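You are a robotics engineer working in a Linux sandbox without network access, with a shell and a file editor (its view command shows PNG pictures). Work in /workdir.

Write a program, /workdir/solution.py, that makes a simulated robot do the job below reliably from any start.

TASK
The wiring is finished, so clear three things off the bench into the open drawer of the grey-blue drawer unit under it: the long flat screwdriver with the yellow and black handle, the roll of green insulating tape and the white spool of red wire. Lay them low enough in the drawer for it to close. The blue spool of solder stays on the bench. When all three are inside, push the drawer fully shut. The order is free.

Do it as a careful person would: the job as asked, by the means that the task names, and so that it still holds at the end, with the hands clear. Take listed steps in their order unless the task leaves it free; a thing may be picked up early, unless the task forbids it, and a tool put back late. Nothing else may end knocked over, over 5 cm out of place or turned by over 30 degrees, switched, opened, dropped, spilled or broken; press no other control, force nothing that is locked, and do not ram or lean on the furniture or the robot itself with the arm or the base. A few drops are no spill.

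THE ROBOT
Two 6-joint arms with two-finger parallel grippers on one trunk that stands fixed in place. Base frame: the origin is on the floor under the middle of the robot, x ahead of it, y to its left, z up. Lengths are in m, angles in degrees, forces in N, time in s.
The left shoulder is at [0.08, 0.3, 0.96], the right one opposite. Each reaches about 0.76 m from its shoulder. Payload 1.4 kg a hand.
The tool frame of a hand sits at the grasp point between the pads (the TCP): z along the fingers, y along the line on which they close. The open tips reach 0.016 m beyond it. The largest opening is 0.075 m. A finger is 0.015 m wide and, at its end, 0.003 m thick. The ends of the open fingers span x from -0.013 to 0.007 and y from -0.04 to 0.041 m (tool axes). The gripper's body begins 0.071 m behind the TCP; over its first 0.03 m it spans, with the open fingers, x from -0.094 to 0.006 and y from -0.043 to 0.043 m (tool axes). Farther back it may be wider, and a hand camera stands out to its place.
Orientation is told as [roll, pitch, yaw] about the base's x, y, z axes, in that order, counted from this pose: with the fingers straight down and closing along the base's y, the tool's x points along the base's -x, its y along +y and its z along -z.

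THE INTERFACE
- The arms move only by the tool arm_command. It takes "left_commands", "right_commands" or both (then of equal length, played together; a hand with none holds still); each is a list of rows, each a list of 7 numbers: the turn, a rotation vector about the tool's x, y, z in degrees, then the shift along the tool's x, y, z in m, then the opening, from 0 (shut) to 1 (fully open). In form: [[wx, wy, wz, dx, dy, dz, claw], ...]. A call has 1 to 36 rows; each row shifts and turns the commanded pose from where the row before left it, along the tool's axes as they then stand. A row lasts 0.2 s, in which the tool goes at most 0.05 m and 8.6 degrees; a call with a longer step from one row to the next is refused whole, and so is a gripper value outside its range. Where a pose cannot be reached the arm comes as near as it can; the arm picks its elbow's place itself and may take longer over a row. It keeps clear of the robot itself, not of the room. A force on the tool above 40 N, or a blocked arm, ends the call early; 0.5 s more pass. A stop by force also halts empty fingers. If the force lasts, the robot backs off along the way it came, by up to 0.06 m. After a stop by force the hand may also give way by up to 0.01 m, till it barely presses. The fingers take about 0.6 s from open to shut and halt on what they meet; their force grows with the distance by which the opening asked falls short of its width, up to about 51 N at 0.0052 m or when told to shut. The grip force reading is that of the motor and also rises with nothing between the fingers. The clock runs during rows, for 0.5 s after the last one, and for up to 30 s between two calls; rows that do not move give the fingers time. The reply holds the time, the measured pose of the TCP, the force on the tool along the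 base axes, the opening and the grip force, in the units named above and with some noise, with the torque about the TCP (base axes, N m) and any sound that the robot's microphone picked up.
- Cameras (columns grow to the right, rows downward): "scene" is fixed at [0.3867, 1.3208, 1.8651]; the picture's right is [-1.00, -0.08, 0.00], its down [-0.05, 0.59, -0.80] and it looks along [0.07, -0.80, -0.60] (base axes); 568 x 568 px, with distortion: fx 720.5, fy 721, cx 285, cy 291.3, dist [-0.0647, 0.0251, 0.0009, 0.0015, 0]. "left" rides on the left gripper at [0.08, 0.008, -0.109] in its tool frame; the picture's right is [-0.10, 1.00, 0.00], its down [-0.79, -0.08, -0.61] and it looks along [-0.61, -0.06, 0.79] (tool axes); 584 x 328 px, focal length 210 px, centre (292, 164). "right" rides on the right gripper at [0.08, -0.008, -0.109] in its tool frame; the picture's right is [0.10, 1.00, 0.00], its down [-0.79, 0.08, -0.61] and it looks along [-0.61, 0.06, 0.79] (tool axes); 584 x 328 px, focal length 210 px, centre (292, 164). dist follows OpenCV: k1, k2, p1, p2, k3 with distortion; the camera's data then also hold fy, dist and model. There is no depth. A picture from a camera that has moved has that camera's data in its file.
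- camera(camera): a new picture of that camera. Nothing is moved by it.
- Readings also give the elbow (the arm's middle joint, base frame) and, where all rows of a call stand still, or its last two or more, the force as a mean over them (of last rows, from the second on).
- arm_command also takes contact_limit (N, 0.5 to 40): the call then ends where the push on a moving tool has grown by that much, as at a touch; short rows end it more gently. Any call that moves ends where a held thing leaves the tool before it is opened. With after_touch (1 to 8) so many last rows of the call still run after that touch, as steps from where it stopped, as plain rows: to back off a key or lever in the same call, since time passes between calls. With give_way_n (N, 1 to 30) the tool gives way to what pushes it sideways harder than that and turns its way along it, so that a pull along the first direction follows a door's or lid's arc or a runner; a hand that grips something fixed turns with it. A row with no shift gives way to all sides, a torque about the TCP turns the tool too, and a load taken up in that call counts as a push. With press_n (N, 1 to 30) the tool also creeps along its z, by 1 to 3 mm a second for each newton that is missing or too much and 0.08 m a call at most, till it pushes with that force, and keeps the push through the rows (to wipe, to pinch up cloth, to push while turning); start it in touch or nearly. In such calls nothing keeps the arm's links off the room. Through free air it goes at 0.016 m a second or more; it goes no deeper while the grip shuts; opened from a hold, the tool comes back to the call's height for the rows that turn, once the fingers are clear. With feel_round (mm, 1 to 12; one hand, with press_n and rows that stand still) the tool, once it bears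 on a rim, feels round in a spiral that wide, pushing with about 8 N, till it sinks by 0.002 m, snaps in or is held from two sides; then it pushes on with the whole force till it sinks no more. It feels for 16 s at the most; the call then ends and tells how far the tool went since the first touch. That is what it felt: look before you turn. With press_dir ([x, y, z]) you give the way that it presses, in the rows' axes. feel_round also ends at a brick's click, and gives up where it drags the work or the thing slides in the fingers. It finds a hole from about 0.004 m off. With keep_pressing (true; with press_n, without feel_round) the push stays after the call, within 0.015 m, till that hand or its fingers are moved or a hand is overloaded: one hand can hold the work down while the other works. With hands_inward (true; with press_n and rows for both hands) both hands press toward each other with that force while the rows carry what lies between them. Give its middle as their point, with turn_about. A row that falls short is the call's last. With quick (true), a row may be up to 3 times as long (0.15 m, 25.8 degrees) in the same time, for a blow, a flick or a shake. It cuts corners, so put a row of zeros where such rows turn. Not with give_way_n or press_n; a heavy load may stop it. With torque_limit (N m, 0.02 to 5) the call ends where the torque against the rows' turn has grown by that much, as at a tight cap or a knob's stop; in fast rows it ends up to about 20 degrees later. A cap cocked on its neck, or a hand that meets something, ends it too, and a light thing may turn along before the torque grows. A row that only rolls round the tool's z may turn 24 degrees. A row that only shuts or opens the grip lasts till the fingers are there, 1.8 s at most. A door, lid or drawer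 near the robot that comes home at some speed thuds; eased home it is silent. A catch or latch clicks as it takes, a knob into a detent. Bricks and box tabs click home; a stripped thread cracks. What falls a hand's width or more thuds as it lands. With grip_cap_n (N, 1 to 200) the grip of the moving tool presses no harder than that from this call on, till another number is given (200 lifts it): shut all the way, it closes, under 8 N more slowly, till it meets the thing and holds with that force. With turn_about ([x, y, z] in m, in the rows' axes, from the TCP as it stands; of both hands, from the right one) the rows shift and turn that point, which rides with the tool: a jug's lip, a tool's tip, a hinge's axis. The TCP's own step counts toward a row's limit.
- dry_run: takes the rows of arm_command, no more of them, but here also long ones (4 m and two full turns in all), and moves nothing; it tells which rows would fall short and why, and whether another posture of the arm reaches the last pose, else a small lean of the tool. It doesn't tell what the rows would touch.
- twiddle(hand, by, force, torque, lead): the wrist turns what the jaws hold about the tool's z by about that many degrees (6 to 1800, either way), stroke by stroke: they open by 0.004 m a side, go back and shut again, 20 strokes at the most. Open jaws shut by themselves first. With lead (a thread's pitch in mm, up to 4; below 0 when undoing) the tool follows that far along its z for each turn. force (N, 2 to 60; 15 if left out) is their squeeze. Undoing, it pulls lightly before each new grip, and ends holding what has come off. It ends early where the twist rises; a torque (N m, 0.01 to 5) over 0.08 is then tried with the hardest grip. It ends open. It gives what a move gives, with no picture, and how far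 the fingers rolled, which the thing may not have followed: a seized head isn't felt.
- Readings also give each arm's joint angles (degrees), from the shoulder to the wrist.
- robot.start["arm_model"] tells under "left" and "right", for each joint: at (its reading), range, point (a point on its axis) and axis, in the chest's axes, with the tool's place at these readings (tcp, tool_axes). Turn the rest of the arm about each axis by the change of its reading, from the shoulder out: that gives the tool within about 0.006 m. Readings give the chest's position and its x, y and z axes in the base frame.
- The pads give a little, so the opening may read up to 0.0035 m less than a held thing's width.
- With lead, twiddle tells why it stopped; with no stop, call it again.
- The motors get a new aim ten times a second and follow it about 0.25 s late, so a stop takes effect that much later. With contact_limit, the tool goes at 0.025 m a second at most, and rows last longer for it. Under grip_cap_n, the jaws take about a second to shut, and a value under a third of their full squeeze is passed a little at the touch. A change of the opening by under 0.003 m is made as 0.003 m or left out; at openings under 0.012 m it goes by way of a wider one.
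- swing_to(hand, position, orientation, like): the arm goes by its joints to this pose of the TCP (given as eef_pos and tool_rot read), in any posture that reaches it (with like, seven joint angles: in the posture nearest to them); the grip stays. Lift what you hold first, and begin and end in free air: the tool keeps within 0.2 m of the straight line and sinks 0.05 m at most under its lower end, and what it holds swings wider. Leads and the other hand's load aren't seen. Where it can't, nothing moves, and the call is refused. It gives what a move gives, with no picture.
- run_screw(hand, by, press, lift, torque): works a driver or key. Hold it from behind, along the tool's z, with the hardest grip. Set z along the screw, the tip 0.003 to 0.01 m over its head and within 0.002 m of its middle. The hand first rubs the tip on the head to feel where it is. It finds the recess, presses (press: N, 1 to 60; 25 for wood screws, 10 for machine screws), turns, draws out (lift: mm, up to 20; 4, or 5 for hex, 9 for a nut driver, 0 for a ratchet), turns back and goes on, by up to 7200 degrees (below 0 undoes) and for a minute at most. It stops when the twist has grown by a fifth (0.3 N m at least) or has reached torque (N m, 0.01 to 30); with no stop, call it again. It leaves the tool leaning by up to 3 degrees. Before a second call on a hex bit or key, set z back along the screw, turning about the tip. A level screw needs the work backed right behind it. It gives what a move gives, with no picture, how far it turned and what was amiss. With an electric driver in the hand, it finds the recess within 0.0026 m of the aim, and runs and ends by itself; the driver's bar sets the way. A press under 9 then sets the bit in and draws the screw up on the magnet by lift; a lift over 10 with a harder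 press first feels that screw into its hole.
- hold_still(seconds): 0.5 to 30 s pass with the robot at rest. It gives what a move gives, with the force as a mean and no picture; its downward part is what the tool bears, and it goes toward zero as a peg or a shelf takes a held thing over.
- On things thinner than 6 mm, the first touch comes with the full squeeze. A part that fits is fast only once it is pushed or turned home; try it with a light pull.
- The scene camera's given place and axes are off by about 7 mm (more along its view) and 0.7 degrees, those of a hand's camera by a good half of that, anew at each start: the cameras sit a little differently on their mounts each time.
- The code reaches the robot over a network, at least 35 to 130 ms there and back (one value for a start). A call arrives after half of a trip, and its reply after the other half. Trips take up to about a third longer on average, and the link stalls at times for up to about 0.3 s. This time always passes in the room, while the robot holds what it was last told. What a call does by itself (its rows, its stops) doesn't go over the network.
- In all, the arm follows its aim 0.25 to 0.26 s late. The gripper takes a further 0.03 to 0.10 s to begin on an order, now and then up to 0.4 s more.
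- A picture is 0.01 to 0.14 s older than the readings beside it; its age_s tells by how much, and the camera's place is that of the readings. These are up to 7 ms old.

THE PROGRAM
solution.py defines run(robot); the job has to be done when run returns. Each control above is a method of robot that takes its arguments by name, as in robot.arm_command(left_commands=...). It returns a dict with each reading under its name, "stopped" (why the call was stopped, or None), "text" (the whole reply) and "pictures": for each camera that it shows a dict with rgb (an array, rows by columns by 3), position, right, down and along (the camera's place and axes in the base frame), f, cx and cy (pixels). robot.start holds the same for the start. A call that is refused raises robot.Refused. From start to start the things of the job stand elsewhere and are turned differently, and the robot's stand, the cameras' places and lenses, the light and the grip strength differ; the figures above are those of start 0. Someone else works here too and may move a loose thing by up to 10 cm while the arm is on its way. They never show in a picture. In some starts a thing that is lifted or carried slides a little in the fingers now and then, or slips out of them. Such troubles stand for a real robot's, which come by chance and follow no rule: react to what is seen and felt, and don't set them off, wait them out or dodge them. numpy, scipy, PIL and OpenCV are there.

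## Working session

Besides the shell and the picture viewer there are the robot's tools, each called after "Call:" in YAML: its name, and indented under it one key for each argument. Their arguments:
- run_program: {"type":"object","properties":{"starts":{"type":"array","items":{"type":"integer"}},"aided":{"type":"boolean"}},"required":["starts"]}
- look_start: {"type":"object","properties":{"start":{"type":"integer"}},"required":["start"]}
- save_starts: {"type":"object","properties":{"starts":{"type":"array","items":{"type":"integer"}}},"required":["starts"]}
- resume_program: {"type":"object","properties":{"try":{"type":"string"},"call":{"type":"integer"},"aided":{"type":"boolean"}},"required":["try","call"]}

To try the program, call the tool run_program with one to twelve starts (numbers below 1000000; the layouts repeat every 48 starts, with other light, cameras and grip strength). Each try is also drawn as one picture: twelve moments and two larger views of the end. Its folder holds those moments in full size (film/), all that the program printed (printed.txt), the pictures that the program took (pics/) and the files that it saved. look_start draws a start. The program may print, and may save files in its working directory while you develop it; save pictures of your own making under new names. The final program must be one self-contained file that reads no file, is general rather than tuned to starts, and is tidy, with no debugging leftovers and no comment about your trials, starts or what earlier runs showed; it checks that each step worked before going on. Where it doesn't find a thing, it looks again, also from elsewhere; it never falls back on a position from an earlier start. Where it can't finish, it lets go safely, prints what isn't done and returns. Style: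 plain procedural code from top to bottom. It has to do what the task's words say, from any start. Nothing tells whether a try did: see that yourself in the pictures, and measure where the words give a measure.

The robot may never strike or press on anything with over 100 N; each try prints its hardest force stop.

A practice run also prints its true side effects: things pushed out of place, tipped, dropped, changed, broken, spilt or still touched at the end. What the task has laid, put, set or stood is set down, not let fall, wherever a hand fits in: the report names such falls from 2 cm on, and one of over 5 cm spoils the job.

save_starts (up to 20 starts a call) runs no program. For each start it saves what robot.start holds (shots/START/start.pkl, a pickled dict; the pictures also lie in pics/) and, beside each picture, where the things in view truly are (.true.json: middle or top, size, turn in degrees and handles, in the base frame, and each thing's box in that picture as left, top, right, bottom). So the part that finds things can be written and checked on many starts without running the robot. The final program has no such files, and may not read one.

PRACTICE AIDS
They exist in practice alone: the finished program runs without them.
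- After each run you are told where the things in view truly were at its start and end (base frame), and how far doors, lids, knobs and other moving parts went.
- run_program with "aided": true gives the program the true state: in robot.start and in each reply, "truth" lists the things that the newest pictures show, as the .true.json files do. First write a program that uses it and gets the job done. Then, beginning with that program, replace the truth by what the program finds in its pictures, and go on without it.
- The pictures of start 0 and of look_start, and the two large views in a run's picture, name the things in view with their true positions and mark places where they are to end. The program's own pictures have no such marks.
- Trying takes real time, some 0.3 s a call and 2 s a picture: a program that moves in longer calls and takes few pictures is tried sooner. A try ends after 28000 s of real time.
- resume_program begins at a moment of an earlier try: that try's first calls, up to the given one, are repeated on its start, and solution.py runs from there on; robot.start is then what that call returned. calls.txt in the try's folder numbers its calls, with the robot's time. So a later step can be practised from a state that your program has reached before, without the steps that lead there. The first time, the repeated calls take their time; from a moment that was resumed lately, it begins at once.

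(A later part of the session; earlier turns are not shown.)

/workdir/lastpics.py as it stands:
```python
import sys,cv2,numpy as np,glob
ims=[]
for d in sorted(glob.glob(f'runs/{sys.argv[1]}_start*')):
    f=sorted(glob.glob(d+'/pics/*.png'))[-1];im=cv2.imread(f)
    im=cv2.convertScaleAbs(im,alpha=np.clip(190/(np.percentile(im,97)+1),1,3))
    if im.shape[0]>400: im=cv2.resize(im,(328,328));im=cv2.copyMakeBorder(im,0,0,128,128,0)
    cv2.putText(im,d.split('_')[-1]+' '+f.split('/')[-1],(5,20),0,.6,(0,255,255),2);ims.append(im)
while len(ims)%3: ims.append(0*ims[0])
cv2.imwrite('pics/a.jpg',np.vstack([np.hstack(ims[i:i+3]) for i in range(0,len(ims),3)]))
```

View /workdir/pics/a.jpg

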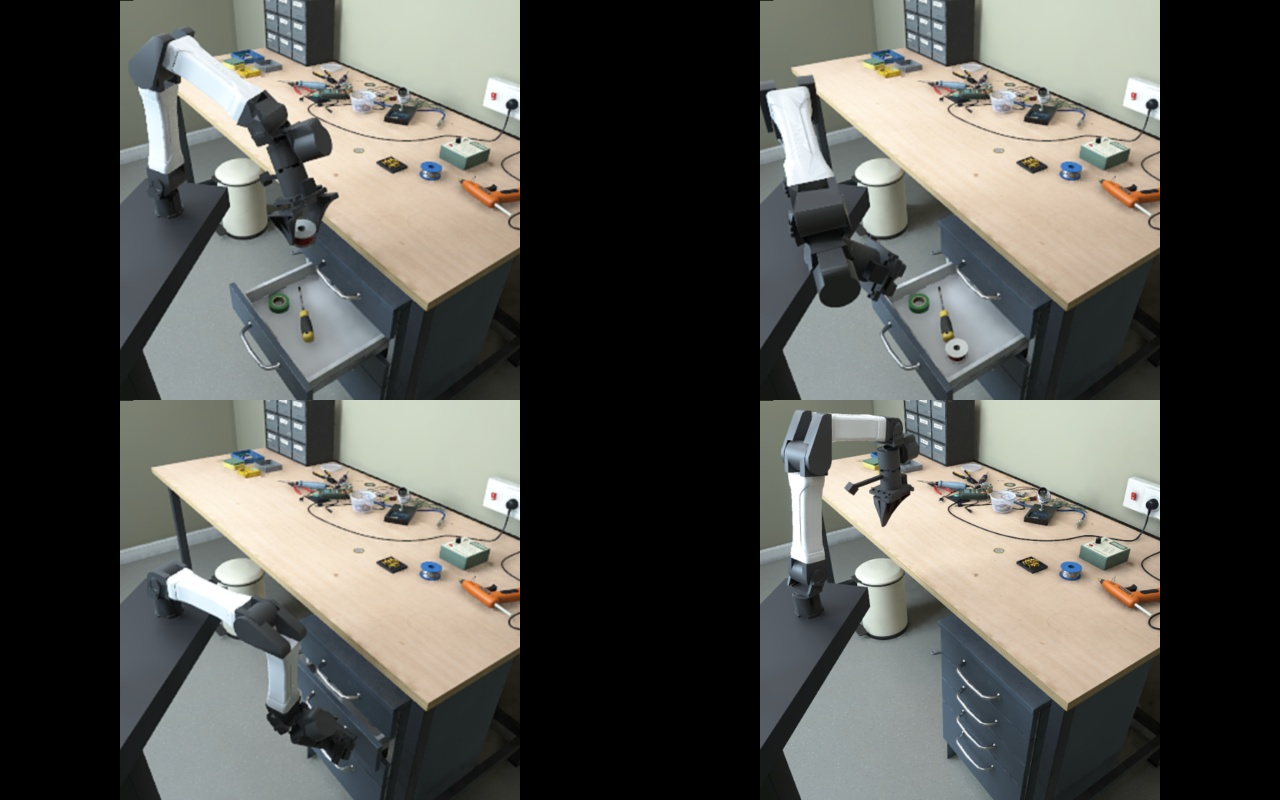

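Call:
run_program:
  starts: [624,625,626,627,628,629,630,631,632,633,634,635]

```text
start 624: the program ran to its end; ended at 204 s after 128 calls; force stops 0; side effects: none; picture: runs/048_start624/film.png
truly, at the start (base frame, m): flat screwdriver middle [0.577, 0.1, 0.865], turned -115.0 degrees; second drawer inside top [0.548, -0.02, 0.503], turned -90.0 degrees; insulating tape middle [0.621, 0.314, 0.859], turned 124.0 degrees; spool of red wire middle [0.627, -0.232, 0.864], turned -46.0 degrees; second drawer middle [0.491, -0.02, 0.511], slid to 0.25 (shut 0.0, open 0.395); new brass piezo disc middle [0.805, 0.22, 0.85], turned -90.0 degrees
truly, at the end (base frame, m): flat screwdriver middle [0.716, 0.007, 0.518], turned 56.0 degrees; insulating tape middle [0.68, 0.076, 0.512], turned 50.0 degrees; second drawer middle [0.741, -0.02, 0.511], slid to -0.0 (shut 0.0, open 0.395)
truly, parts that move: second drawer slides from 0 (shut) to 395 (open) mm: 250 at the start, -0 to 250.2 on the way, -0 at the end; top drawer slides from 0 (shut) to 395 (open) mm: 0 at the start, 0 to 0 on the way, 0 at the end; amplifier power key slides from 0 (shut) to 1 (open) mm: -0 at the start, -0 to -0 on the way, -0 at the end; third drawer slides from 0 (shut) to 395 (open) mm: 0 at the start, 0 to 0 on the way, 0 at the end; bottom drawer slides from 0 (shut) to 395 (open) mm: 0 at the start, 0 to 0 on the way, 0 at the end; glue gun trigger turns from 0 (shut) to 24 (open) degrees: -0 at the start, -0 to -0 on the way, -0 at the end

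start 625: the program ran to its end; ended at 203 s after 130 calls; force stops 0; side effects: none; picture: runs/048_start625/film.png
truly, at the start (base frame, m): flat screwdriver middle [0.566, 0.452, 0.865], turned 137.0 degrees; second drawer inside top [0.508, 0.338, 0.503], turned -45.0 degrees; insulating tape middle [0.419, 0.578, 0.859], turned 174.0 degrees; spool of red wire middle [0.78, 0.383, 0.864], turned -32.0 degrees; second drawer middle [0.468, 0.298, 0.511], slid to 0.25 (shut 0.0, open 0.395); new brass piezo disc middle [0.52, 0.689, 0.85], turned -45.0 degrees; small jack plug middle [0.383, 0.972, 0.855], turned -52.0 degrees; mini usb plug middle [0.331, 1.02, 0.854], turned 29.0 degrees; usb plug middle [0.253, 1.06, 0.854], turned 97.0 degrees; brass tip cleaner middle [0.626, 0.612, 0.859], turned -45.0 degrees; tip cleaner tray middle [0.626, 0.612, 0.854], turned -45.0 degrees
truly, at the end (base frame, m): flat screwdriver middle [0.608, 0.49, 0.518], turned 108.0 degrees; spool of red wire middle [0.667, 0.347, 0.517], turned -79.0 degrees; second drawer middle [0.644, 0.475, 0.511], slid to -0.0 (shut 0.0, open 0.395); new brass piezo disc middle [0.52, 0.689, 0.85], turned -45.0 degrees
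truly, parts that move: second drawer slides from 0 (shut) to 395 (open) mm: 250 at the start, -0 to 250.2 on the way, -0 at the end; glue gun trigger turns from 0 (shut) to 24 (open) degrees: -0 at the start, -0 to -0 on the way, -0 at the end; top drawer slides from 0 (shut) to 395 (open) mm: 0 at the start, 0 to 0 on the way, 0 at the end; amplifier gain knob turns from 0 (shut) to 270 (open) degrees: 0 at the start, 0 to 0 on the way, 0 at the end; third drawer slides from 0 (shut) to 395 (open) mm: 0 at the start, 0 to 0 on the way, 0 at the end; bottom drawer slides from 0 (shut) to 395 (open) mm: 0 at the start, 0 to 0 on the way, 0 at the end; fume fan switch turns from -12 (shut) to 12 (open) degrees: -12 at the start, -12 to -12 on the way, -12 at the end

start 626: the program ran to its end; ended at 233 s after 140 calls; force stops 0; side effects: none; picture: runs/048_start626/film.png
truly, at the start (base frame, m): flat screwdriver middle [0.691, -0.023, 0.865], turned 62.0 degrees; second drawer inside top [0.548, -0.07, 0.503], turned -90.0 degrees; insulating tape middle [0.563, 0.109, 0.859], turned 138.0 degrees; spool of red wire middle [0.566, -0.129, 0.864], turned -170.0 degrees; second drawer middle [0.491, -0.07, 0.511], slid to 0.25 (shut 0.0, open 0.395); new brass piezo disc middle [0.805, 0.17, 0.85], turned -90.0 degrees
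truly, at the end (base frame, m): flat screwdriver middle [0.752, -0.112, 0.51], turned 85.0 degrees; insulating tape middle [0.672, 0.018, 0.512], turned 72.0 degrees; second drawer middle [0.741, -0.07, 0.511], slid to -0.0 (shut 0.0, open 0.395)
truly, parts that move: second drawer slides from 0 (shut) to 395 (open) mm: 250 at the start, -0 to 250 on the way, -0 at the end; top drawer slides from 0 (shut) to 395 (open) mm: 0 at the start, 0 to 0 on the way, 0 at the end; glue gun trigger turns from 0 (shut) to 24 (open) degrees: -0 at the start, -0 to -0 on the way, -0 at the end; amplifier gain knob turns from 0 (shut) to 270 (open) degrees: 0 at the start, 0 to 0 on the way, 0 at the end; third drawer slides from 0 (shut) to 395 (open) mm: 0 at the start, 0 to 0 on the way, 0 at the end; bottom drawer slides from 0 (shut) to 395 (open) mm: 0 at the start, 0 to 0 on the way, 0 at the end

start 627: the program ran to its end; ended at 218 s after 136 calls; force stops 0; side effects: none; picture: runs/048_start627/film.png
truly, at the start (base frame, m): flat screwdriver middle [0.579, -0.125, 0.865], turned -60.0 degrees; second drawer inside top [0.498, -0.07, 0.503], turned -90.0 degrees; insulating tape middle [0.522, 0.096, 0.859], turned 44.0 degrees; spool of red wire middle [0.739, -0.168, 0.864], turned -13.0 degrees; second drawer middle [0.441, -0.07, 0.511], slid to 0.25 (shut 0.0, open 0.395); new brass piezo disc middle [0.755, 0.17, 0.85], turned -90.0 degrees; glue stick in the gun middle [0.842, -0.275, 0.865], turned -170.0 degrees
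truly, at the end (base frame, m): flat screwdriver middle [0.651, -0.042, 0.518], turned 45.0 degrees; insulating tape middle [0.617, 0.015, 0.512], turned -23.0 degrees; second drawer middle [0.691, -0.07, 0.511], slid to -0.0 (shut 0.0, open 0.395)
truly, parts that move: second drawer slides from 0 (shut) to 395 (open) mm: 250 at the start, -0 to 250.3 on the way, -0 at the end; top drawer slides from 0 (shut) to 395 (open) mm: 0 at the start, 0 to 0 on the way, 0 at the end; glue gun trigger turns from 0 (shut) to 24 (open) degrees: -0 at the start, -0 to -0 on the way, -0 at the end; amplifier power key slides from 0 (shut) to 1 (open) mm: -0 at the start, -0 to -0 on the way, -0 at the end; amplifier gain knob turns from 0 (shut) to 270 (open) degrees: 0 at the start, 0 to 0 on the way, 0 at the end; third drawer slides from 0 (shut) to 395 (open) mm: 0 at the start, 0 to 0 on the way, 0 at the end; bottom drawer slides from 0 (shut) to 395 (open) mm: 0 at the start, 0 to 0 on the way, 0 at the end

start 628: the program ran to its end; ended at 231 s after 146 calls; force stops 0; side effects: none; picture: runs/048_start628/film.png
truly, at the start (base frame, m): flat screwdriver middle [0.713, -0.076, 0.865], turned 5.0 degrees; second drawer inside top [0.598, -0.02, 0.503], turned -90.0 degrees; insulating tape middle [0.734, 0.237, 0.859], turned 52.0 degrees; spool of red wire middle [0.64, -0.263, 0.864], turned 147.0 degrees; second drawer middle [0.541, -0.02, 0.511], slid to 0.25 (shut 0.0, open 0.395)
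truly, at the end (base frame, m): flat screwdriver middle [0.799, -0.062, 0.518], turned 87.0 degrees; insulating tape middle [0.722, 0.088, 0.512], turned -27.0 degrees; spool of red wire middle [0.697, -0.102, 0.517], turned 144.0 degrees; second drawer middle [0.791, -0.02, 0.511], slid to -0.0 (shut 0.0, open 0.395)
truly, parts that move: second drawer slides from 0 (shut) to 395 (open) mm: 250 at the start, 0 to 250 on the way, -0 at the end; top drawer slides from 0 (shut) to 395 (open) mm: 0 at the start, 0 to 0 on the way, 0 at the end; glue gun trigger turns from 0 (shut) to 24 (open) degrees: -0 at the start, -0 to -0 on the way, -0 at the end; amplifier gain knob turns from 0 (shut) to 270 (open) degrees: 0 at the start, 0 to 0 on the way, 0 at the end; third drawer slides from 0 (shut) to 395 (open) mm: 0 at the start, 0 to 0 on the way, 0 at the end; bottom drawer slides from 0 (shut) to 395 (open) mm: 0 at the start, 0 to 0 on the way, 0 at the end

start 629: the program ran to its end; ended at 215 s after 130 calls; force stops 0; side effects: none; picture: runs/048_start629/film.png
truly, at the start (base frame, m): flat screwdriver middle [0.681, -0.105, 0.865], turned -18.0 degrees; second drawer inside top [0.548, -0.07, 0.503], turned -90.0 degrees; insulating tape middle [0.629, 0.262, 0.859], turned 18.0 degrees; spool of red wire middle [0.739, -0.327, 0.864], turned 129.0 degrees; second drawer middle [0.491, -0.07, 0.511], slid to 0.25 (shut 0.0, open 0.395); new brass piezo disc middle [0.805, 0.17, 0.85], turned -90.0 degrees
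truly, at the end (base frame, m): flat screwdriver middle [0.73, -0.11, 0.518], turned 87.0 degrees; insulating tape middle [0.669, 0.03, 0.512], turned -71.0 degrees; second drawer middle [0.741, -0.07, 0.511], slid to -0.0 (shut 0.0, open 0.395)
truly, parts that move: second drawer slides from 0 (shut) to 395 (open) mm: 250 at the start, -0 to 250 on the way, -0 at the end; top drawer slides from 0 (shut) to 395 (open) mm: 0 at the start, 0 to 0 on the way, 0 at the end; glue gun trigger turns from 0 (shut) to 24 (open) degrees: -0 at the start, -0 to -0 on the way, -0 at the end; amplifier gain knob turns from 0 (shut) to 270 (open) degrees: 0 at the start, 0 to 0 on the way, 0 at the end; third drawer slides from 0 (shut) to 395 (open) mm: 0 at the start, 0 to 0 on the way, 0 at the end; bottom drawer slides from 0 (shut) to 395 (open) mm: 0 at the start, 0 to 0 on the way, 0 at the end; fume fan switch turns from -12 (shut) to 12 (open) degrees: -12 at the start, -12 to -12 on the way, -12 at the end

start 630: the program ran to its end; ended at 196 s after 131 calls; force stops 0; side effects: none; picture: runs/048_start630/film.png
truly, at the start (base frame, m): flat screwdriver middle [0.536, 0.499, 0.865], turned -37.0 degrees; second drawer inside top [0.472, 0.303, 0.503], turned -45.0 degrees; insulating tape middle [0.35, 0.595, 0.859], turned -59.0 degrees; spool of red wire middle [0.654, 0.337, 0.864], turned -27.0 degrees; second drawer middle [0.432, 0.263, 0.511], slid to 0.25 (shut 0.0, open 0.395); new brass piezo disc middle [0.484, 0.654, 0.85], turned -45.0 degrees; small jack plug middle [0.348, 0.937, 0.855], turned -52.0 degrees; mini usb plug middle [0.295, 0.984, 0.854], turned 29.0 degrees; brass tip cleaner middle [0.59, 0.576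, 0.859], turned -45.0 degrees; tip cleaner tray middle [0.59, 0.576, 0.854], turned -45.0 degrees; usb plug middle [0.218, 1.025, 0.854], turned 97.0 degrees; soldering iron cord middle [0.539, 0.875, 0.856]; small clear bag middle [0.278, 1.061, 0.85], its own corners [[0.222, 1.071, 0.85], [0.291, 1.005, 0.85], [0.334, 1.05, 0.85], [0.265, 1.116, 0.85]], 100% lying open
truly, at the end (base frame, m): spool of red wire middle [0.633, 0.305, 0.517], turned -98.0 degrees; second drawer middle [0.609, 0.439, 0.511], slid to -0.0 (shut 0.0, open 0.395); new brass piezo disc middle [0.484, 0.654, 0.85], turned -45.0 degrees; brass tip cleaner middle [0.59, 0.576, 0.859], turned -45.0 degrees; tip cleaner tray middle [0.59, 0.576, 0.854], turned -45.0 degrees; small jack plug middle [0.348, 0.937, 0.855], turned -52.0 degrees
truly, parts that move: second drawer slides from 0 (shut) to 395 (open) mm: 250 at the start, -0 to 250.2 on the way, -0 at the end; amplifier gain knob turns from 0 (shut) to 270 (open) degrees: 0 at the start, 0 to 0 on the way, 0 at the end; top drawer slides from 0 (shut) to 395 (open) mm: 0 at the start, 0 to 0 on the way, 0 at the end; glue gun trigger turns from 0 (shut) to 24 (open) degrees: -0 at the start, -0 to -0 on the way, -0 at the end; amplifier power key slides from 0 (shut) to 1 (open) mm: -0 at the start, -0 to -0 on the way, -0 at the end; third drawer slides from 0 (shut) to 395 (open) mm: 0 at the start, 0 to 0 on the way, 0 at the end; bottom drawer slides from 0 (shut) to 395 (open) mm: 0 at the start, 0 to 0 on the way, 0 at the end

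start 631: the program ran to its end; ended at 181 s after 120 calls; force stops 0; side effects: none; picture: runs/048_start631/film.png
truly, at the start (base frame, m): flat screwdriver middle [0.609, 0.003, 0.865], turned -15.0 degrees; second drawer inside top [0.548, -0.07, 0.503], turned -90.0 degrees; insulating tape middle [0.64, 0.233, 0.859], turned -48.0 degrees; spool of red wire middle [0.59, -0.329, 0.864], turned -112.0 degrees; second drawer middle [0.491, -0.07, 0.511], slid to 0.25 (shut 0.0, open 0.395); new brass piezo disc middle [0.805, 0.17, 0.85], turned -90.0 degrees
truly, at the end (base frame, m): flat screwdriver middle [0.743, -0.045, 0.518], turned -89.0 degrees; insulating tape middle [0.642, -0.006, 0.512], turned -48.0 degrees; second drawer middle [0.741, -0.07, 0.511], slid to -0.0 (shut 0.0, open 0.395)
truly, parts that move: second drawer slides from 0 (shut) to 395 (open) mm: 250 at the start, -0 to 250 on the way, -0 at the end; top drawer slides from 0 (shut) to 395 (open) mm: 0 at the start, 0 to 0 on the way, 0 at the end; glue gun trigger turns from 0 (shut) to 24 (open) degrees: -0 at the start, -0 to -0 on the way, -0 at the end; third drawer slides from 0 (shut) to 395 (open) mm: 0 at the start, 0 to 0 on the way, 0 at the end; bottom drawer slides from 0 (shut) to 395 (open) mm: 0 at the start, 0 to 0 on the way, 0 at the end

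start 632: the program ran to its end; ended at 225 s after 141 calls; force stops 0; side effects: none; picture: runs/048_start632/film.png
truly, at the start (base frame, m): flat screwdriver middle [0.677, 0.026, 0.865], turned -41.0 degrees; second drawer inside top [0.548, -0.07, 0.503], turned -90.0 degrees; insulating tape middle [0.768, 0.291, 0.859], turned 136.0 degrees; spool of red wire middle [0.599, -0.17, 0.864], turned -136.0 degrees; second drawer middle [0.491, -0.07, 0.511], slid to 0.25 (shut 0.0, open 0.395); new brass piezo disc middle [0.805, 0.17, 0.85], turned -90.0 degrees
truly, at the end (base frame, m): flat screwdriver middle [0.749, -0.03, 0.518], turned -82.0 degrees; insulating tape middle [0.645, 0.006, 0.512], turned 133.0 degrees; spool of red wire middle [0.691, -0.172, 0.517], turned -54.0 degrees; second drawer middle [0.741, -0.07, 0.511], slid to -0.0 (shut 0.0, open 0.395)
truly, parts that move: second drawer slides from 0 (shut) to 395 (open) mm: 250 at the start, -0 to 250 on the way, -0 at the end; top drawer slides from 0 (shut) to 395 (open) mm: 0 at the start, 0 to 0 on the way, 0 at the end; amplifier gain knob turns from 0 (shut) to 270 (open) degrees: 0 at the start, 0 to 0 on the way, 0 at the end; glue gun trigger turns from 0 (shut) to 24 (open) degrees: -0 at the start, -0 to -0 on the way, -0 at the end; third drawer slides from 0 (shut) to 395 (open) mm: 0 at the start, 0 to 0 on the way, 0 at the end; bottom drawer slides from 0 (shut) to 395 (open) mm: 0 at the start, 0 to 0 on the way, 0 at the end

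start 633: the program ran to its end; ended at 243 s after 137 calls; force stops 0; side effects: none; picture: runs/048_start633/film.png
truly, at the start (base frame, m): flat screwdriver middle [0.67, -0.103, 0.865], turned -105.0 degrees; second drawer inside top [0.498, -0.12, 0.503], turned -90.0 degrees; insulating tape middle [0.657, 0.282, 0.859], turned -80.0 degrees; spool of red wire middle [0.543, -0.245, 0.864], turned -112.0 degrees; second drawer middle [0.441, -0.12, 0.511], slid to 0.25 (shut 0.0, open 0.395); new brass piezo disc middle [0.755, 0.12, 0.85], turned -90.0 degrees; top drawer middle [0.691, -0.12, 0.616], slid to 0.0 (shut 0.0, open 0.395)
truly, at the end (base frame, m): flat screwdriver middle [0.66, -0.073, 0.518], turned 43.0 degrees; insulating tape middle [0.627, -0.024, 0.512], turned -176.0 degrees; second drawer middle [0.691, -0.12, 0.511], slid to -0.0 (shut 0.0, open 0.395)
truly, parts that move: second drawer slides from 0 (shut) to 395 (open) mm: 250 at the start, 0 to 250.1 on the way, -0 at the end; top drawer slides from 0 (shut) to 395 (open) mm: 0 at the start, 0 to 0 on the way, 0 at the end; glue gun trigger turns from 0 (shut) to 24 (open) degrees: -0 at the start, -0 to -0 on the way, -0 at the end; amplifier gain knob turns from 0 (shut) to 270 (open) degrees: 0 at the start, 0 to 0 on the way, 0 at the end; third drawer slides from 0 (shut) to 395 (open) mm: 0 at the start, 0 to 0 on the way, 0 at the end; bottom drawer slides from 0 (shut) to 395 (open) mm: 0 at the start, 0 to 0 on the way, 0 at the end

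start 634: the program ran to its end; ended at 297 s after 172 calls; force stops 0; side effects: none; picture: runs/048_start634/film.png
truly, at the start (base frame, m): flat screwdriver middle [0.729, -0.006, 0.865], turned 93.0 degrees; second drawer inside top [0.548, -0.07, 0.503], turned -90.0 degrees; insulating tape middle [0.689, 0.332, 0.859], turned 8.0 degrees; spool of red wire middle [0.619, -0.213, 0.864], turned 93.0 degrees; second drawer middle [0.491, -0.07, 0.511], slid to 0.25 (shut 0.0, open 0.395); new brass piezo disc middle [0.805, 0.17, 0.85], turned -90.0 degrees
truly, at the end (base frame, m): flat screwdriver middle [0.705, -0.041, 0.518], turned 73.0 degrees; insulating tape middle [0.647, 0.016, 0.512], turned 4.0 degrees; spool of red wire middle [0.664, -0.177, 0.517], turned 178.0 degrees; second drawer middle [0.741, -0.07, 0.511], slid to -0.0 (shut 0.0, open 0.395)
truly, parts that move: second drawer slides from 0 (shut) to 395 (open) mm: 250 at the start, -0 to 250 on the way, -0 at the end; glue gun trigger turns from 0 (shut) to 24 (open) degrees: -0 at the start, -0 to -0 on the way, -0 at the end; top drawer slides from 0 (shut) to 395 (open) mm: 0 at the start, 0 to 0 on the way, 0 at the end; amplifier power key slides from 0 (shut) to 1 (open) mm: -0 at the start, -0 to -0 on the way, -0 at the end; amplifier gain knob turns from 0 (shut) to 270 (open) degrees: 0 at the start, 0 to 0 on the way, 0 at the end; third drawer slides from 0 (shut) to 395 (open) mm: 0 at the start, 0 to 0 on the way, 0 at the end; bottom drawer slides from 0 (shut) to 395 (open) mm: 0 at the start, 0 to 0 on the way, 0 at the end

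start 635: the program ran to its end; ended at 189 s after 117 calls; force stops 0; side effects: none; picture: runs/048_start635/film.png
truly, at the start (base frame, m): flat screwdriver middle [0.618, 0.048, 0.865], turned -19.0 degrees; second drawer inside top [0.548, -0.02, 0.503], turned -90.0 degrees; insulating tape middle [0.616, 0.366, 0.859], turned -98.0 degrees; spool of red wire middle [0.633, -0.262, 0.864], turned -57.0 degrees; second drawer middle [0.491, -0.02, 0.511], slid to 0.25 (shut 0.0, open 0.395); new brass piezo disc middle [0.805, 0.22, 0.85], turned -90.0 degrees
truly, at the end (base frame, m): flat screwdriver middle [0.738, 0.009, 0.518], turned -88.0 degrees; insulating tape middle [0.645, 0.052, 0.512], turned -110.0 degrees; second drawer middle [0.741, -0.02, 0.511], slid to -0.0 (shut 0.0, open 0.395)
truly, parts that move: second drawer slides from 0 (shut) to 395 (open) mm: 250 at the start, -0 to 250 on the way, -0 at the end; top drawer slides from 0 (shut) to 395 (open) mm: 0 at the start, 0 to 0 on the way, 0 at the end; glue gun trigger turns from 0 (shut) to 24 (open) degrees: -0 at the start, -0 to -0 on the way, -0 at the end; third drawer slides from 0 (shut) to 395 (open) mm: 0 at the start, 0 to 0 on the way, 0 at the end; bottom drawer slides from 0 (shut) to 395 (open) mm: 0 at the start, 0 to 0 on the way, 0 at the end
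```

Call:
run_program:
  starts: [636,637,638,639,640,641,642,643,644,645,646,647]

```text
start 636: the program ran to its end; ended at 189 s after 118 calls; force stops 0; side effects: none; picture: runs/049_start636/film.png
truly, at the start (base frame, m): flat screwdriver middle [0.592, 0.051, 0.865], turned 136.0 degrees; second drawer inside top [0.548, -0.07, 0.503], turned -90.0 degrees; insulating tape middle [0.56, 0.3, 0.859], turned 45.0 degrees; spool of red wire middle [0.562, -0.231, 0.864], turned 133.0 degrees; second drawer middle [0.491, -0.07, 0.511], slid to 0.25 (shut 0.0, open 0.395); new brass piezo disc middle [0.805, 0.17, 0.85], turned -90.0 degrees
truly, at the end (base frame, m): flat screwdriver middle [0.705, -0.031, 0.518], turned 60.0 degrees; insulating tape middle [0.673, 0.025, 0.512], turned -41.0 degrees; second drawer middle [0.741, -0.07, 0.511], slid to -0.0 (shut 0.0, open 0.395)
truly, parts that move: second drawer slides from 0 (shut) to 395 (open) mm: 250 at the start, -0 to 250.3 on the way, -0 at the end; top drawer slides from 0 (shut) to 395 (open) mm: 0 at the start, 0 to 0 on the way, 0 at the end; glue gun trigger turns from 0 (shut) to 24 (open) degrees: -0 at the start, -0 to -0 on the way, -0 at the end; amplifier gain knob turns from 0 (shut) to 270 (open) degrees: 0 at the start, 0 to 0 on the way, 0 at the end; third drawer slides from 0 (shut) to 395 (open) mm: 0 at the start, 0 to 0 on the way, 0 at the end; bottom drawer slides from 0 (shut) to 395 (open) mm: 0 at the start, 0 to 0 on the way, 0 at the end

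start 637: the program ran to its end; ended at 256 s after 157 calls; force stops 0; side effects: none; picture: runs/049_start637/film.png
truly, at the start (base frame, m): flat screwdriver middle [0.642, -0.026, 0.865], turned -50.0 degrees; second drawer inside top [0.548, -0.02, 0.503], turned -90.0 degrees; insulating tape middle [0.729, 0.324, 0.859], turned 121.0 degrees; spool of red wire middle [0.621, -0.3, 0.864], turned 45.0 degrees; second drawer middle [0.491, -0.02, 0.511], slid to 0.25 (shut 0.0, open 0.395); new brass piezo disc middle [0.805, 0.22, 0.85], turned -90.0 degrees
truly, at the end (base frame, m): flat screwdriver middle [0.729, 0.029, 0.518], turned -91.0 degrees; insulating tape middle [0.639, 0.062, 0.512], turned 119.0 degrees; spool of red wire middle [0.665, -0.12, 0.517], turned 123.0 degrees; second drawer middle [0.741, -0.02, 0.511], slid to -0.0 (shut 0.0, open 0.395)
truly, parts that move: second drawer slides from 0 (shut) to 395 (open) mm: 250 at the start, -0 to 250 on the way, -0 at the end; top drawer slides from 0 (shut) to 395 (open) mm: 0 at the start, 0 to 0 on the way, 0 at the end; glue gun trigger turns from 0 (shut) to 24 (open) degrees: -0 at the start, -0 to -0 on the way, -0 at the end; amplifier gain knob turns from 0 (shut) to 270 (open) degrees: 0 at the start, 0 to 0 on the way, 0 at the end; third drawer slides from 0 (shut) to 395 (open) mm: 0 at the start, 0 to 0 on the way, 0 at the end; bottom drawer slides from 0 (shut) to 395 (open) mm: 0 at the start, 0 to 0 on the way, 0 at the end

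start 638: the program ran to its end; ended at 213 s after 132 calls; force stops 0; side effects: none; picture: runs/049_start638/film.png
truly, at the start (base frame, m): flat screwdriver middle [0.64, -0.064, 0.865], turned -48.0 degrees; second drawer inside top [0.498, -0.07, 0.503], turned -90.0 degrees; insulating tape middle [0.511, 0.091, 0.859], turned -168.0 degrees; spool of red wire middle [0.583, -0.218, 0.864], turned -19.0 degrees; second drawer middle [0.441, -0.07, 0.511], slid to 0.25 (shut 0.0, open 0.395); new brass piezo disc middle [0.755, 0.17, 0.85], turned -90.0 degrees
truly, at the end (base frame, m): flat screwdriver middle [0.667, -0.041, 0.518], turned 64.0 degrees; insulating tape middle [0.603, 0.034, 0.512], turned 139.0 degrees; second drawer middle [0.691, -0.07, 0.511], slid to -0.0 (shut 0.0, open 0.395)
truly, parts that move: second drawer slides from 0 (shut) to 395 (open) mm: 250 at the start, -0 to 250 on the way, -0 at the end; top drawer slides from 0 (shut) to 395 (open) mm: 0 at the start, 0 to 0 on the way, 0 at the end; glue gun trigger turns from 0 (shut) to 24 (open) degrees: -0 at the start, -0 to -0 on the way, -0 at the end; amplifier gain knob turns from 0 (shut) to 270 (open) degrees: 0 at the start, 0 to 0 on the way, 0 at the end; third drawer slides from 0 (shut) to 395 (open) mm: 0 at the start, 0 to 0 on the way, 0 at the end; bottom drawer slides from 0 (shut) to 395 (open) mm: 0 at the start, 0 to 0 on the way, 0 at the end

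start 639: the program ran to its end; ended at 199 s after 132 calls; force stops 0; side effects: none; picture: runs/049_start639/film.png
truly, at the start (base frame, m): flat screwdriver middle [0.521, -0.118, 0.865], turned -92.0 degrees; second drawer inside top [0.479, -0.013, 0.503], turned -135.0 degrees; insulating tape middle [0.717, 0.055, 0.859], turned -25.0 degrees; spool of red wire middle [0.502, -0.317, 0.864], turned 106.0 degrees; second drawer middle [0.439, 0.027, 0.511], slid to 0.25 (shut 0.0, open 0.395); hot glue gun middle [0.661, -0.397, 0.865], turned 126.0 degrees; glue gun trigger middle [0.653, -0.394, 0.865], turned to -0.0 degrees (shut 0.0, open 24.0); spool of solder middle [0.721, -0.24, 0.864], turned -135.0 degrees; glue gun cord middle [0.7, -0.509, 0.857]; top drawer middle [0.616, -0.149, 0.616], slid to 0.0 (shut 0.0, open 0.395); brass tip cleaner middle [0.753, -0.131, 0.859], turned -135.0 degrees; tip cleaner tray middle [0.753, -0.131, 0.854], turned -135.0 degrees; fume fan switch middle [0.685, -0.593, 0.864], turned to -12.0 degrees (shut -12.0, open 12.0); amplifier power key middle [0.835, -0.299, 0.895], slid to -0.0 (shut 0.0, open 0.001); used carbon filter middle [0.733, -0.578, 0.954]; test amplifier middle [0.838, -0.343, 0.873], turned -135.0 degrees
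truly, at the end (base frame, m): flat screwdriver middle [0.568, -0.152, 0.518], turned -116.0 degrees; insulating tape middle [0.636, -0.031, 0.512], turned 25.0 degrees; second drawer middle [0.616, -0.149, 0.511], slid to -0.0 (shut 0.0, open 0.395)
truly, parts that move: second drawer slides from 0 (shut) to 395 (open) mm: 250 at the start, 0 to 250.3 on the way, -0 at the end; glue gun trigger turns from 0 (shut) to 24 (open) degrees: -0 at the start, -0 to -0 on the way, -0 at the end; top drawer slides from 0 (shut) to 395 (open) mm: 0 at the start, 0 to 0 on the way, 0 at the end; fume fan switch turns from -12 (shut) to 12 (open) degrees: -12 at the start, -12 to -12 on the way, -12 at the end; amplifier power key slides from 0 (shut) to 1 (open) mm: -0 at the start, -0 to -0 on the way, -0 at the end; amplifier gain knob turns from 0 (shut) to 270 (open) degrees: 0 at the start, 0 to 0 on the way, 0 at the end; third drawer slides from 0 (shut) to 395 (open) mm: 0 at the start, 0 to 0 on the way, 0 at the end; bottom drawer slides from 0 (shut) to 395 (open) mm: 0 at the start, 0 to 0 on the way, 0 at the end

start 640: the program ran to its end; ended at 313 s after 181 calls; force stops 0; side effects: none; picture: runs/049_start640/film.png
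truly, at the start (base frame, m): flat screwdriver middle [0.665, -0.082, 0.865], turned 119.0 degrees; second drawer inside top [0.548, -0.12, 0.503], turned -90.0 degrees; insulating tape middle [0.727, 0.213, 0.859], turned -84.0 degrees; spool of red wire middle [0.547, -0.309, 0.864], turned 169.0 degrees; second drawer middle [0.491, -0.12, 0.511], slid to 0.25 (shut 0.0, open 0.395); new brass piezo disc middle [0.805, 0.12, 0.85], turned -90.0 degrees
truly, at the end (base frame, m): flat screwdriver middle [0.737, -0.08, 0.518], turned 71.0 degrees; spool of red wire middle [0.691, -0.234, 0.517], turned -80.0 degrees; second drawer middle [0.741, -0.12, 0.511], slid to -0.0 (shut 0.0, open 0.395)
truly, parts that move: second drawer slides from 0 (shut) to 395 (open) mm: 250 at the start, -0 to 250 on the way, -0 at the end; glue gun trigger turns from 0 (shut) to 24 (open) degrees: -0 at the start, -0 to -0 on the way, -0 at the end; top drawer slides from 0 (shut) to 395 (open) mm: 0 at the start, 0 to 0 on the way, 0 at the end; amplifier gain knob turns from 0 (shut) to 270 (open) degrees: 0 at the start, 0 to 0 on the way, 0 at the end; third drawer slides from 0 (shut) to 395 (open) mm: 0 at the start, 0 to 0 on the way, 0 at the end; bottom drawer slides from 0 (shut) to 395 (open) mm: 0 at the start, 0 to 0 on the way, 0 at the end

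start 641: the program ran to its end; ended at 214 s after 131 calls; force stops 0; side effects: none; picture: runs/049_start641/film.png
truly, at the start (base frame, m): flat screwdriver middle [0.496, -0.022, 0.865], turned -83.0 degrees; second drawer inside top [0.498, -0.07, 0.503], turned -90.0 degrees; insulating tape middle [0.671, 0.176, 0.859], turned -23.0 degrees; spool of red wire middle [0.713, -0.179, 0.864], turned -148.0 degrees; second drawer middle [0.441, -0.07, 0.511], slid to 0.25 (shut 0.0, open 0.395); new brass piezo disc middle [0.755, 0.17, 0.85], turned -90.0 degrees
truly, at the end (base frame, m): flat screwdriver middle [0.664, -0.02, 0.518], turned 39.0 degrees; insulating tape middle [0.629, 0.032, 0.512], turned -100.0 degrees; second drawer middle [0.691, -0.07, 0.511], slid to -0.0 (shut 0.0, open 0.395)
truly, parts that move: second drawer slides from 0 (shut) to 395 (open) mm: 250 at the start, 0 to 250.2 on the way, -0 at the end; top drawer slides from 0 (shut) to 395 (open) mm: 0 at the start, 0 to 0 on the way, 0 at the end; third drawer slides from 0 (shut) to 395 (open) mm: 0 at the start, 0 to 0 on the way, 0 at the end; bottom drawer slides from 0 (shut) to 395 (open) mm: 0 at the start, 0 to 0 on the way, 0 at the end; amplifier gain knob turns from 0 (shut) to 270 (open) degrees: 0 at the start, 0 to 0 on the way, 0 at the end; glue gun trigger turns from 0 (shut) to 24 (open) degrees: -0 at the start, -0 to -0 on the way, -0 at the end; fume fan switch turns from -12 (shut) to 12 (open) degrees: -12 at the start, -12 to -12 on the way, -12 at the end

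start 642: the program ran to its end; ended at 255 s after 155 calls; force stops 0; side effects: none; picture: runs/049_start642/film.png
truly, at the start (base frame, m): flat screwdriver middle [0.704, 0.014, 0.865], turned 105.0 degrees; second drawer inside top [0.548, -0.07, 0.503], turned -90.0 degrees; insulating tape middle [0.63, 0.262, 0.859], turned 178.0 degrees; spool of red wire middle [0.626, -0.246, 0.864], turned -130.0 degrees; second drawer middle [0.491, -0.07, 0.511], slid to 0.25 (shut 0.0, open 0.395); new brass piezo disc middle [0.805, 0.17, 0.85], turned -90.0 degrees
truly, at the end (base frame, m): flat screwdriver middle [0.752, -0.12, 0.518], turned 93.0 degrees; insulating tape middle [0.682, 0.029, 0.512], turned 82.0 degrees; second drawer middle [0.741, -0.07, 0.511], slid to -0.0 (shut 0.0, open 0.395)
truly, parts that move: second drawer slides from 0 (shut) to 395 (open) mm: 250 at the start, -0 to 250 on the way, -0 at the end; glue gun trigger turns from 0 (shut) to 24 (open) degrees: -0 at the start, -0 to -0 on the way, -0 at the end; top drawer slides from 0 (shut) to 395 (open) mm: 0 at the start, 0 to 0 on the way, 0 at the end; amplifier gain knob turns from 0 (shut) to 270 (open) degrees: 0 at the start, 0 to 0 on the way, 0 at the end; third drawer slides from 0 (shut) to 395 (open) mm: 0 at the start, 0 to 0 on the way, 0 at the end; bottom drawer slides from 0 (shut) to 395 (open) mm: 0 at the start, 0 to 0 on the way, 0 at the end

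start 643: the program ran to its end; ended at 197 s after 122 calls; force stops 0; side effects: none; picture: runs/049_start643/film.png
truly, at the start (base frame, m): flat screwdriver middle [0.642, 0.009, 0.865], turned -4.0 degrees; second drawer inside top [0.548, -0.02, 0.503], turned -90.0 degrees; insulating tape middle [0.663, 0.316, 0.859], turned -115.0 degrees; spool of red wire middle [0.693, -0.22, 0.864], turned -38.0 degrees; second drawer middle [0.491, -0.02, 0.511], slid to 0.25 (shut 0.0, open 0.395); new brass piezo disc middle [0.805, 0.22, 0.85], turned -90.0 degrees
truly, at the end (base frame, m): flat screwdriver middle [0.756, 0.023, 0.518], turned -93.0 degrees; insulating tape middle [0.663, 0.068, 0.512], turned -116.0 degrees; second drawer middle [0.741, -0.02, 0.511], slid to -0.0 (shut 0.0, open 0.395)
truly, parts that move: second drawer slides from 0 (shut) to 395 (open) mm: 250 at the start, -0 to 250 on the way, -0 at the end; top drawer slides from 0 (shut) to 395 (open) mm: 0 at the start, 0 to 0 on the way, 0 at the end; glue gun trigger turns from 0 (shut) to 24 (open) degrees: -0 at the start, -0 to -0 on the way, -0 at the end; amplifier gain knob turns from 0 (shut) to 270 (open) degrees: 0 at the start, 0 to 0 on the way, 0 at the end; third drawer slides from 0 (shut) to 395 (open) mm: 0 at the start, 0 to 0 on the way, 0 at the end; bottom drawer slides from 0 (shut) to 395 (open) mm: 0 at the start, 0 to 0 on the way, 0 at the end; fume fan switch turns from -12 (shut) to 12 (open) degrees: -12 at the start, -12 to -12 on the way, -12 at the end

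start 644: the program ran to its end; ended at 197 s after 128 calls; force stops 0; side effects: none; picture: runs/049_start644/film.png
truly, at the start (base frame, m): flat screwdriver middle [0.588, 0.002, 0.865], turned -77.0 degrees; second drawer inside top [0.548, -0.07, 0.503], turned -90.0 degrees; insulating tape middle [0.6, 0.279, 0.859], turned -137.0 degrees; spool of red wire middle [0.767, -0.298, 0.864], turned -110.0 degrees; second drawer middle [0.491, -0.07, 0.511], slid to 0.25 (shut 0.0, open 0.395); new brass piezo disc middle [0.805, 0.17, 0.85], turned -90.0 degrees
truly, at the end (base frame, m): flat screwdriver middle [0.741, -0.036, 0.518], turned -94.0 degrees; insulating tape middle [0.652, 0.006, 0.512], turned -139.0 degrees; second drawer middle [0.741, -0.07, 0.511], slid to -0.0 (shut 0.0, open 0.395)
truly, parts that move: second drawer slides from 0 (shut) to 395 (open) mm: 250 at the start, -0 to 250 on the way, -0 at the end; top drawer slides from 0 (shut) to 395 (open) mm: 0 at the start, 0 to 0 on the way, 0 at the end; amplifier power key slides from 0 (shut) to 1 (open) mm: -0 at the start, -0 to -0 on the way, -0 at the end; glue gun trigger turns from 0 (shut) to 24 (open) degrees: -0 at the start, -0 to -0 on the way, -0 at the end; third drawer slides from 0 (shut) to 395 (open) mm: 0 at the start, 0 to 0 on the way, 0 at the end; bottom drawer slides from 0 (shut) to 395 (open) mm: 0 at the start, 0 to 0 on the way, 0 at the end; fume fan switch turns from -12 (shut) to 12 (open) degrees: -12 at the start, -12 to -12 on the way, -12 at the end

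start 645: the program ran to its end; ended at 265 s after 148 calls; force stops 0; side effects: none; picture: runs/049_start645/film.png
truly, at the start (base frame, m): flat screwdriver middle [0.618, 0.009, 0.865], turned -73.0 degrees; second drawer inside top [0.598, -0.07, 0.503], turned -90.0 degrees; insulating tape middle [0.609, 0.296, 0.859], turned 106.0 degrees; spool of red wire middle [0.669, -0.227, 0.864], turned -104.0 degrees; second drawer middle [0.541, -0.07, 0.511], slid to 0.25 (shut 0.0, open 0.395)
truly, at the end (base frame, m): flat screwdriver middle [0.758, -0.116, 0.515], turned -56.0 degrees; insulating tape middle [0.719, 0.033, 0.512], turned 33.0 degrees; second drawer middle [0.791, -0.07, 0.511], slid to -0.0 (shut 0.0, open 0.395)
truly, parts that move: second drawer slides from 0 (shut) to 395 (open) mm: 250 at the start, -0 to 250 on the way, -0 at the end; top drawer slides from 0 (shut) to 395 (open) mm: 0 at the start, 0 to 0 on the way, 0 at the end; third drawer slides from 0 (shut) to 395 (open) mm: 0 at the start, 0 to 0 on the way, 0 at the end; bottom drawer slides from 0 (shut) to 395 (open) mm: 0 at the start, 0 to 0 on the way, 0 at the end; amplifier power key slides from 0 (shut) to 1 (open) mm: -0 at the start, -0 to -0 on the way, -0 at the end

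start 646: the program ran to its end; ended at 236 s after 146 calls; force stops 0; side effects: none; picture: runs/049_start646/film.png
truly, at the start (base frame, m): flat screwdriver middle [0.633, -0.031, 0.865], turned -171.0 degrees; second drawer inside top [0.548, -0.07, 0.503], turned -90.0 degrees; insulating tape middle [0.608, 0.186, 0.859], turned 113.0 degrees; spool of red wire middle [0.721, -0.191, 0.864], turned -24.0 degrees; second drawer middle [0.491, -0.07, 0.511], slid to 0.25 (shut 0.0, open 0.395); new brass piezo disc middle [0.805, 0.17, 0.85], turned -90.0 degrees
truly, at the end (base frame, m): flat screwdriver middle [0.717, -0.119, 0.518], turned -61.0 degrees; insulating tape middle [0.688, 0.033, 0.512], turned 33.0 degrees; second drawer middle [0.741, -0.07, 0.511], slid to -0.0 (shut 0.0, open 0.395)
truly, parts that move: second drawer slides from 0 (shut) to 395 (open) mm: 250 at the start, -0 to 250.1 on the way, -0 at the end; top drawer slides from 0 (shut) to 395 (open) mm: 0 at the start, 0 to 0 on the way, 0 at the end; glue gun trigger turns from 0 (shut) to 24 (open) degrees: -0 at the start, -0 to -0 on the way, -0 at the end; amplifier gain knob turns from 0 (shut) to 270 (open) degrees: 0 at the start, 0 to 0 on the way, 0 at the end; third drawer slides from 0 (shut) to 395 (open) mm: 0 at the start, 0 to 0 on the way, 0 at the end; bottom drawer slides from 0 (shut) to 395 (open) mm: 0 at the start, 0 to 0 on the way, 0 at the end; fume fan switch turns from -12 (shut) to 12 (open) degrees: -12 at the start, -12 to -12 on the way, -12 at the end

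start 647: the program ran to its end; ended at 207 s after 133 calls; force stops 0; side effects: none; picture: runs/049_start647/film.png
truly, at the start (base frame, m): flat screwdriver middle [0.64, 0.023, 0.865], turned -82.0 degrees; second drawer inside top [0.548, -0.12, 0.503], turned -90.0 degrees; insulating tape middle [0.653, 0.223, 0.859], turned 100.0 degrees; spool of red wire middle [0.664, -0.234, 0.864], turned -100.0 degrees; second drawer middle [0.491, -0.12, 0.511], slid to 0.25 (shut 0.0, open 0.395); new brass piezo disc middle [0.805, 0.12, 0.85], turned -90.0 degrees
truly, at the end (base frame, m): flat screwdriver middle [0.7, -0.153, 0.518], turned -76.0 degrees; insulating tape middle [0.673, -0.01, 0.512], turned 23.0 degrees; second drawer middle [0.741, -0.12, 0.511], slid to -0.0 (shut 0.0, open 0.395)
truly, parts that move: second drawer slides from 0 (shut) to 395 (open) mm: 250 at the start, -0 to 250.2 on the way, -0 at the end; top drawer slides from 0 (shut) to 395 (open) mm: 0 at the start, 0 to 0 on the way, 0 at the end; amplifier power key slides from 0 (shut) to 1 (open) mm: -0 at the start, -0 to -0 on the way, -0 at the end; amplifier gain knob turns from 0 (shut) to 270 (open) degrees: 0 at the start, 0 to 0 on the way, 0 at the end; third drawer slides from 0 (shut) to 395 (open) mm: 0 at the start, 0 to 0 on the way, 0 at the end; bottom drawer slides from 0 (shut) to 395 (open) mm: 0 at the start, 0 to 0 on the way, 0 at the end; glue gun trigger turns from 0 (shut) to 24 (open) degrees: -0 at the start, -0 to -0 on the way, -0 at the end
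```

```bash
cd /workdir && cat runs/048_start*/printed.txt; python lastpics.py 048; cp pics/a.jpg pics/last048.jpg
```

```text
(no output)
```

View /workdir/pics/last048.jpg

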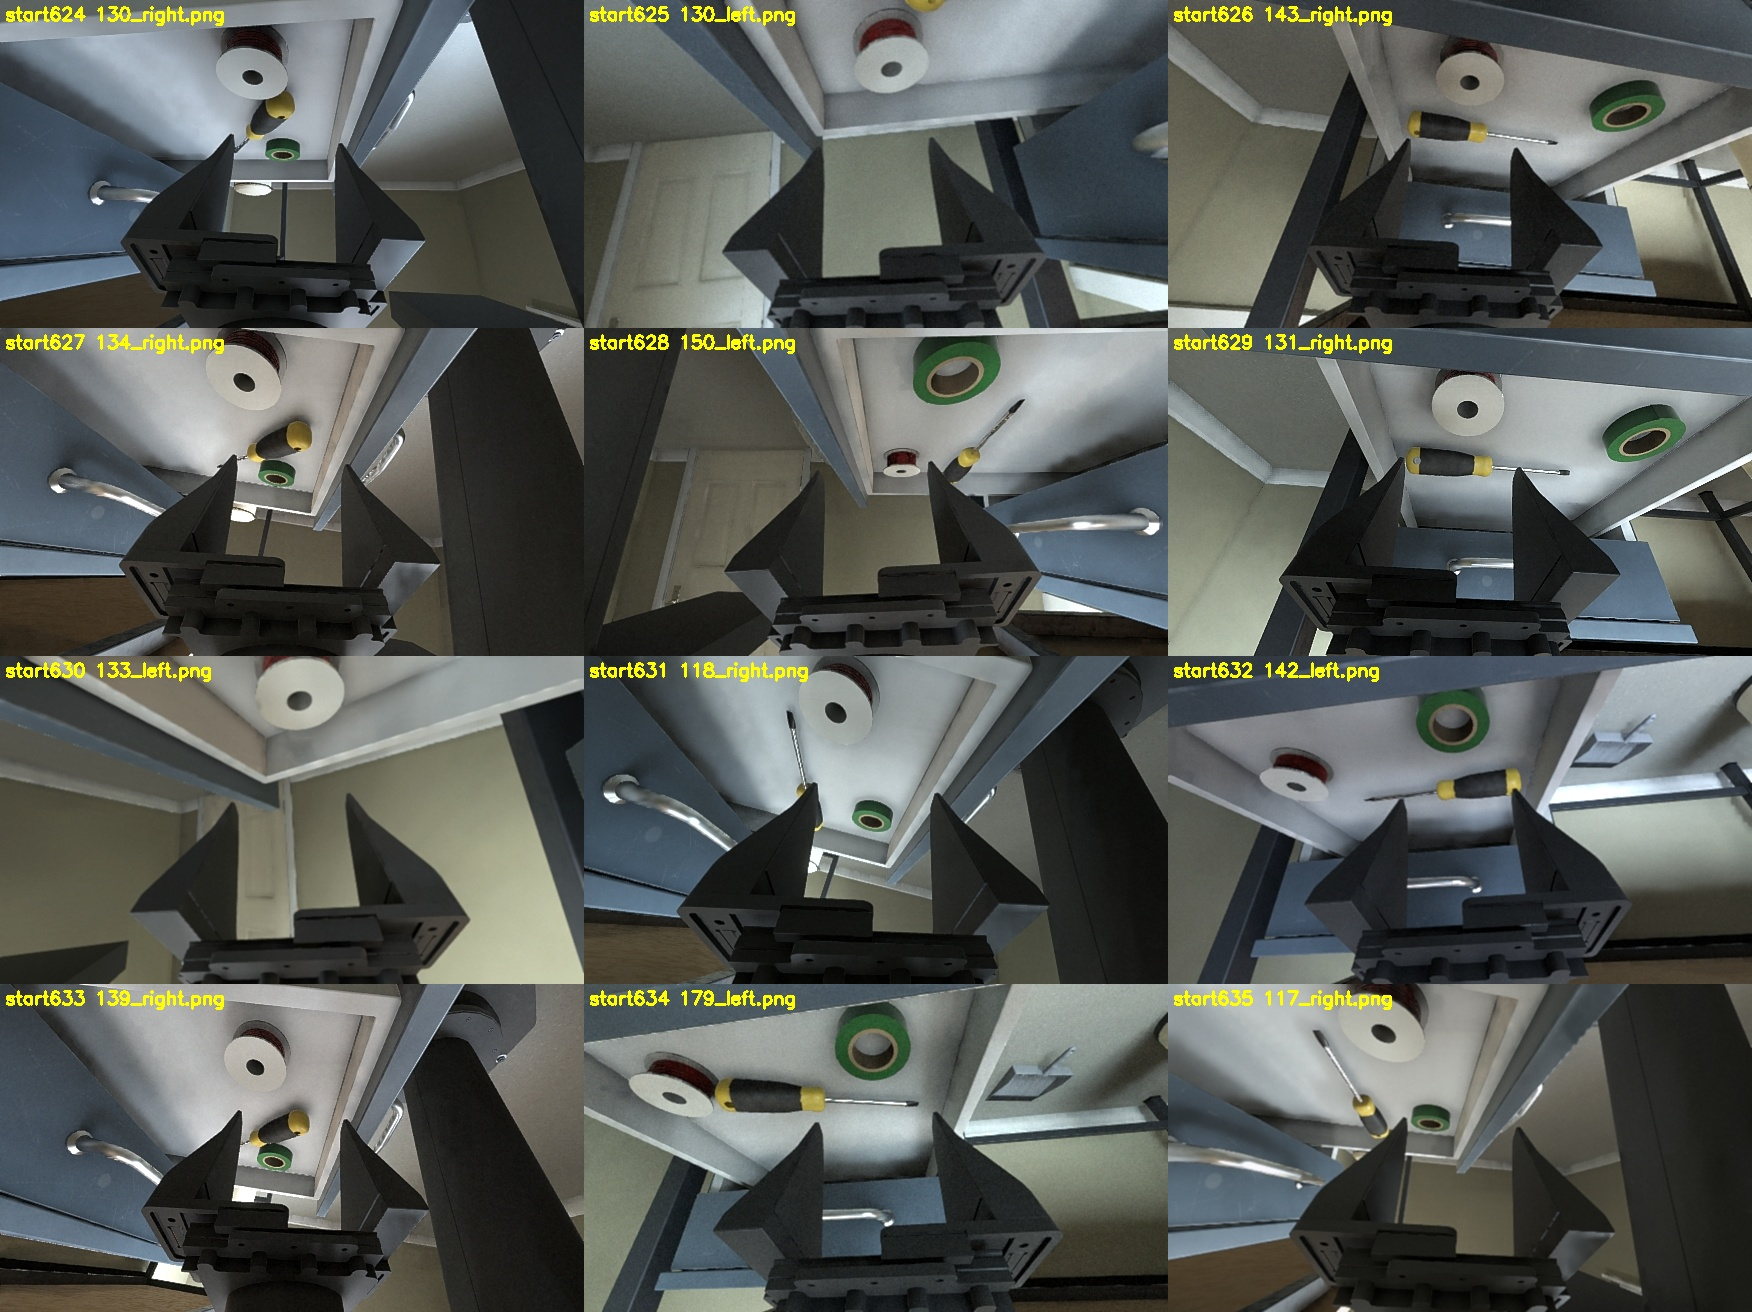

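```bash
cd /workdir && cat runs/049_start*/printed.txt; python lastpics.py 049; cp pics/a.jpg pics/last049.jpg; python - <<'E'
import cv2,glob,numpy as np
rows=[]
for s in (625,630):
    fs=sorted(glob.glob(f'/workdir/runs/048_start{s}/film/*.png'))[-4:]
    rows.append(np.hstack([cv2.imread(f)[:,120:520] for f in fs]))
cv2.imwrite('/workdir/pics/b.jpg',np.vstack(rows))
E
```

```text
(no output)
```

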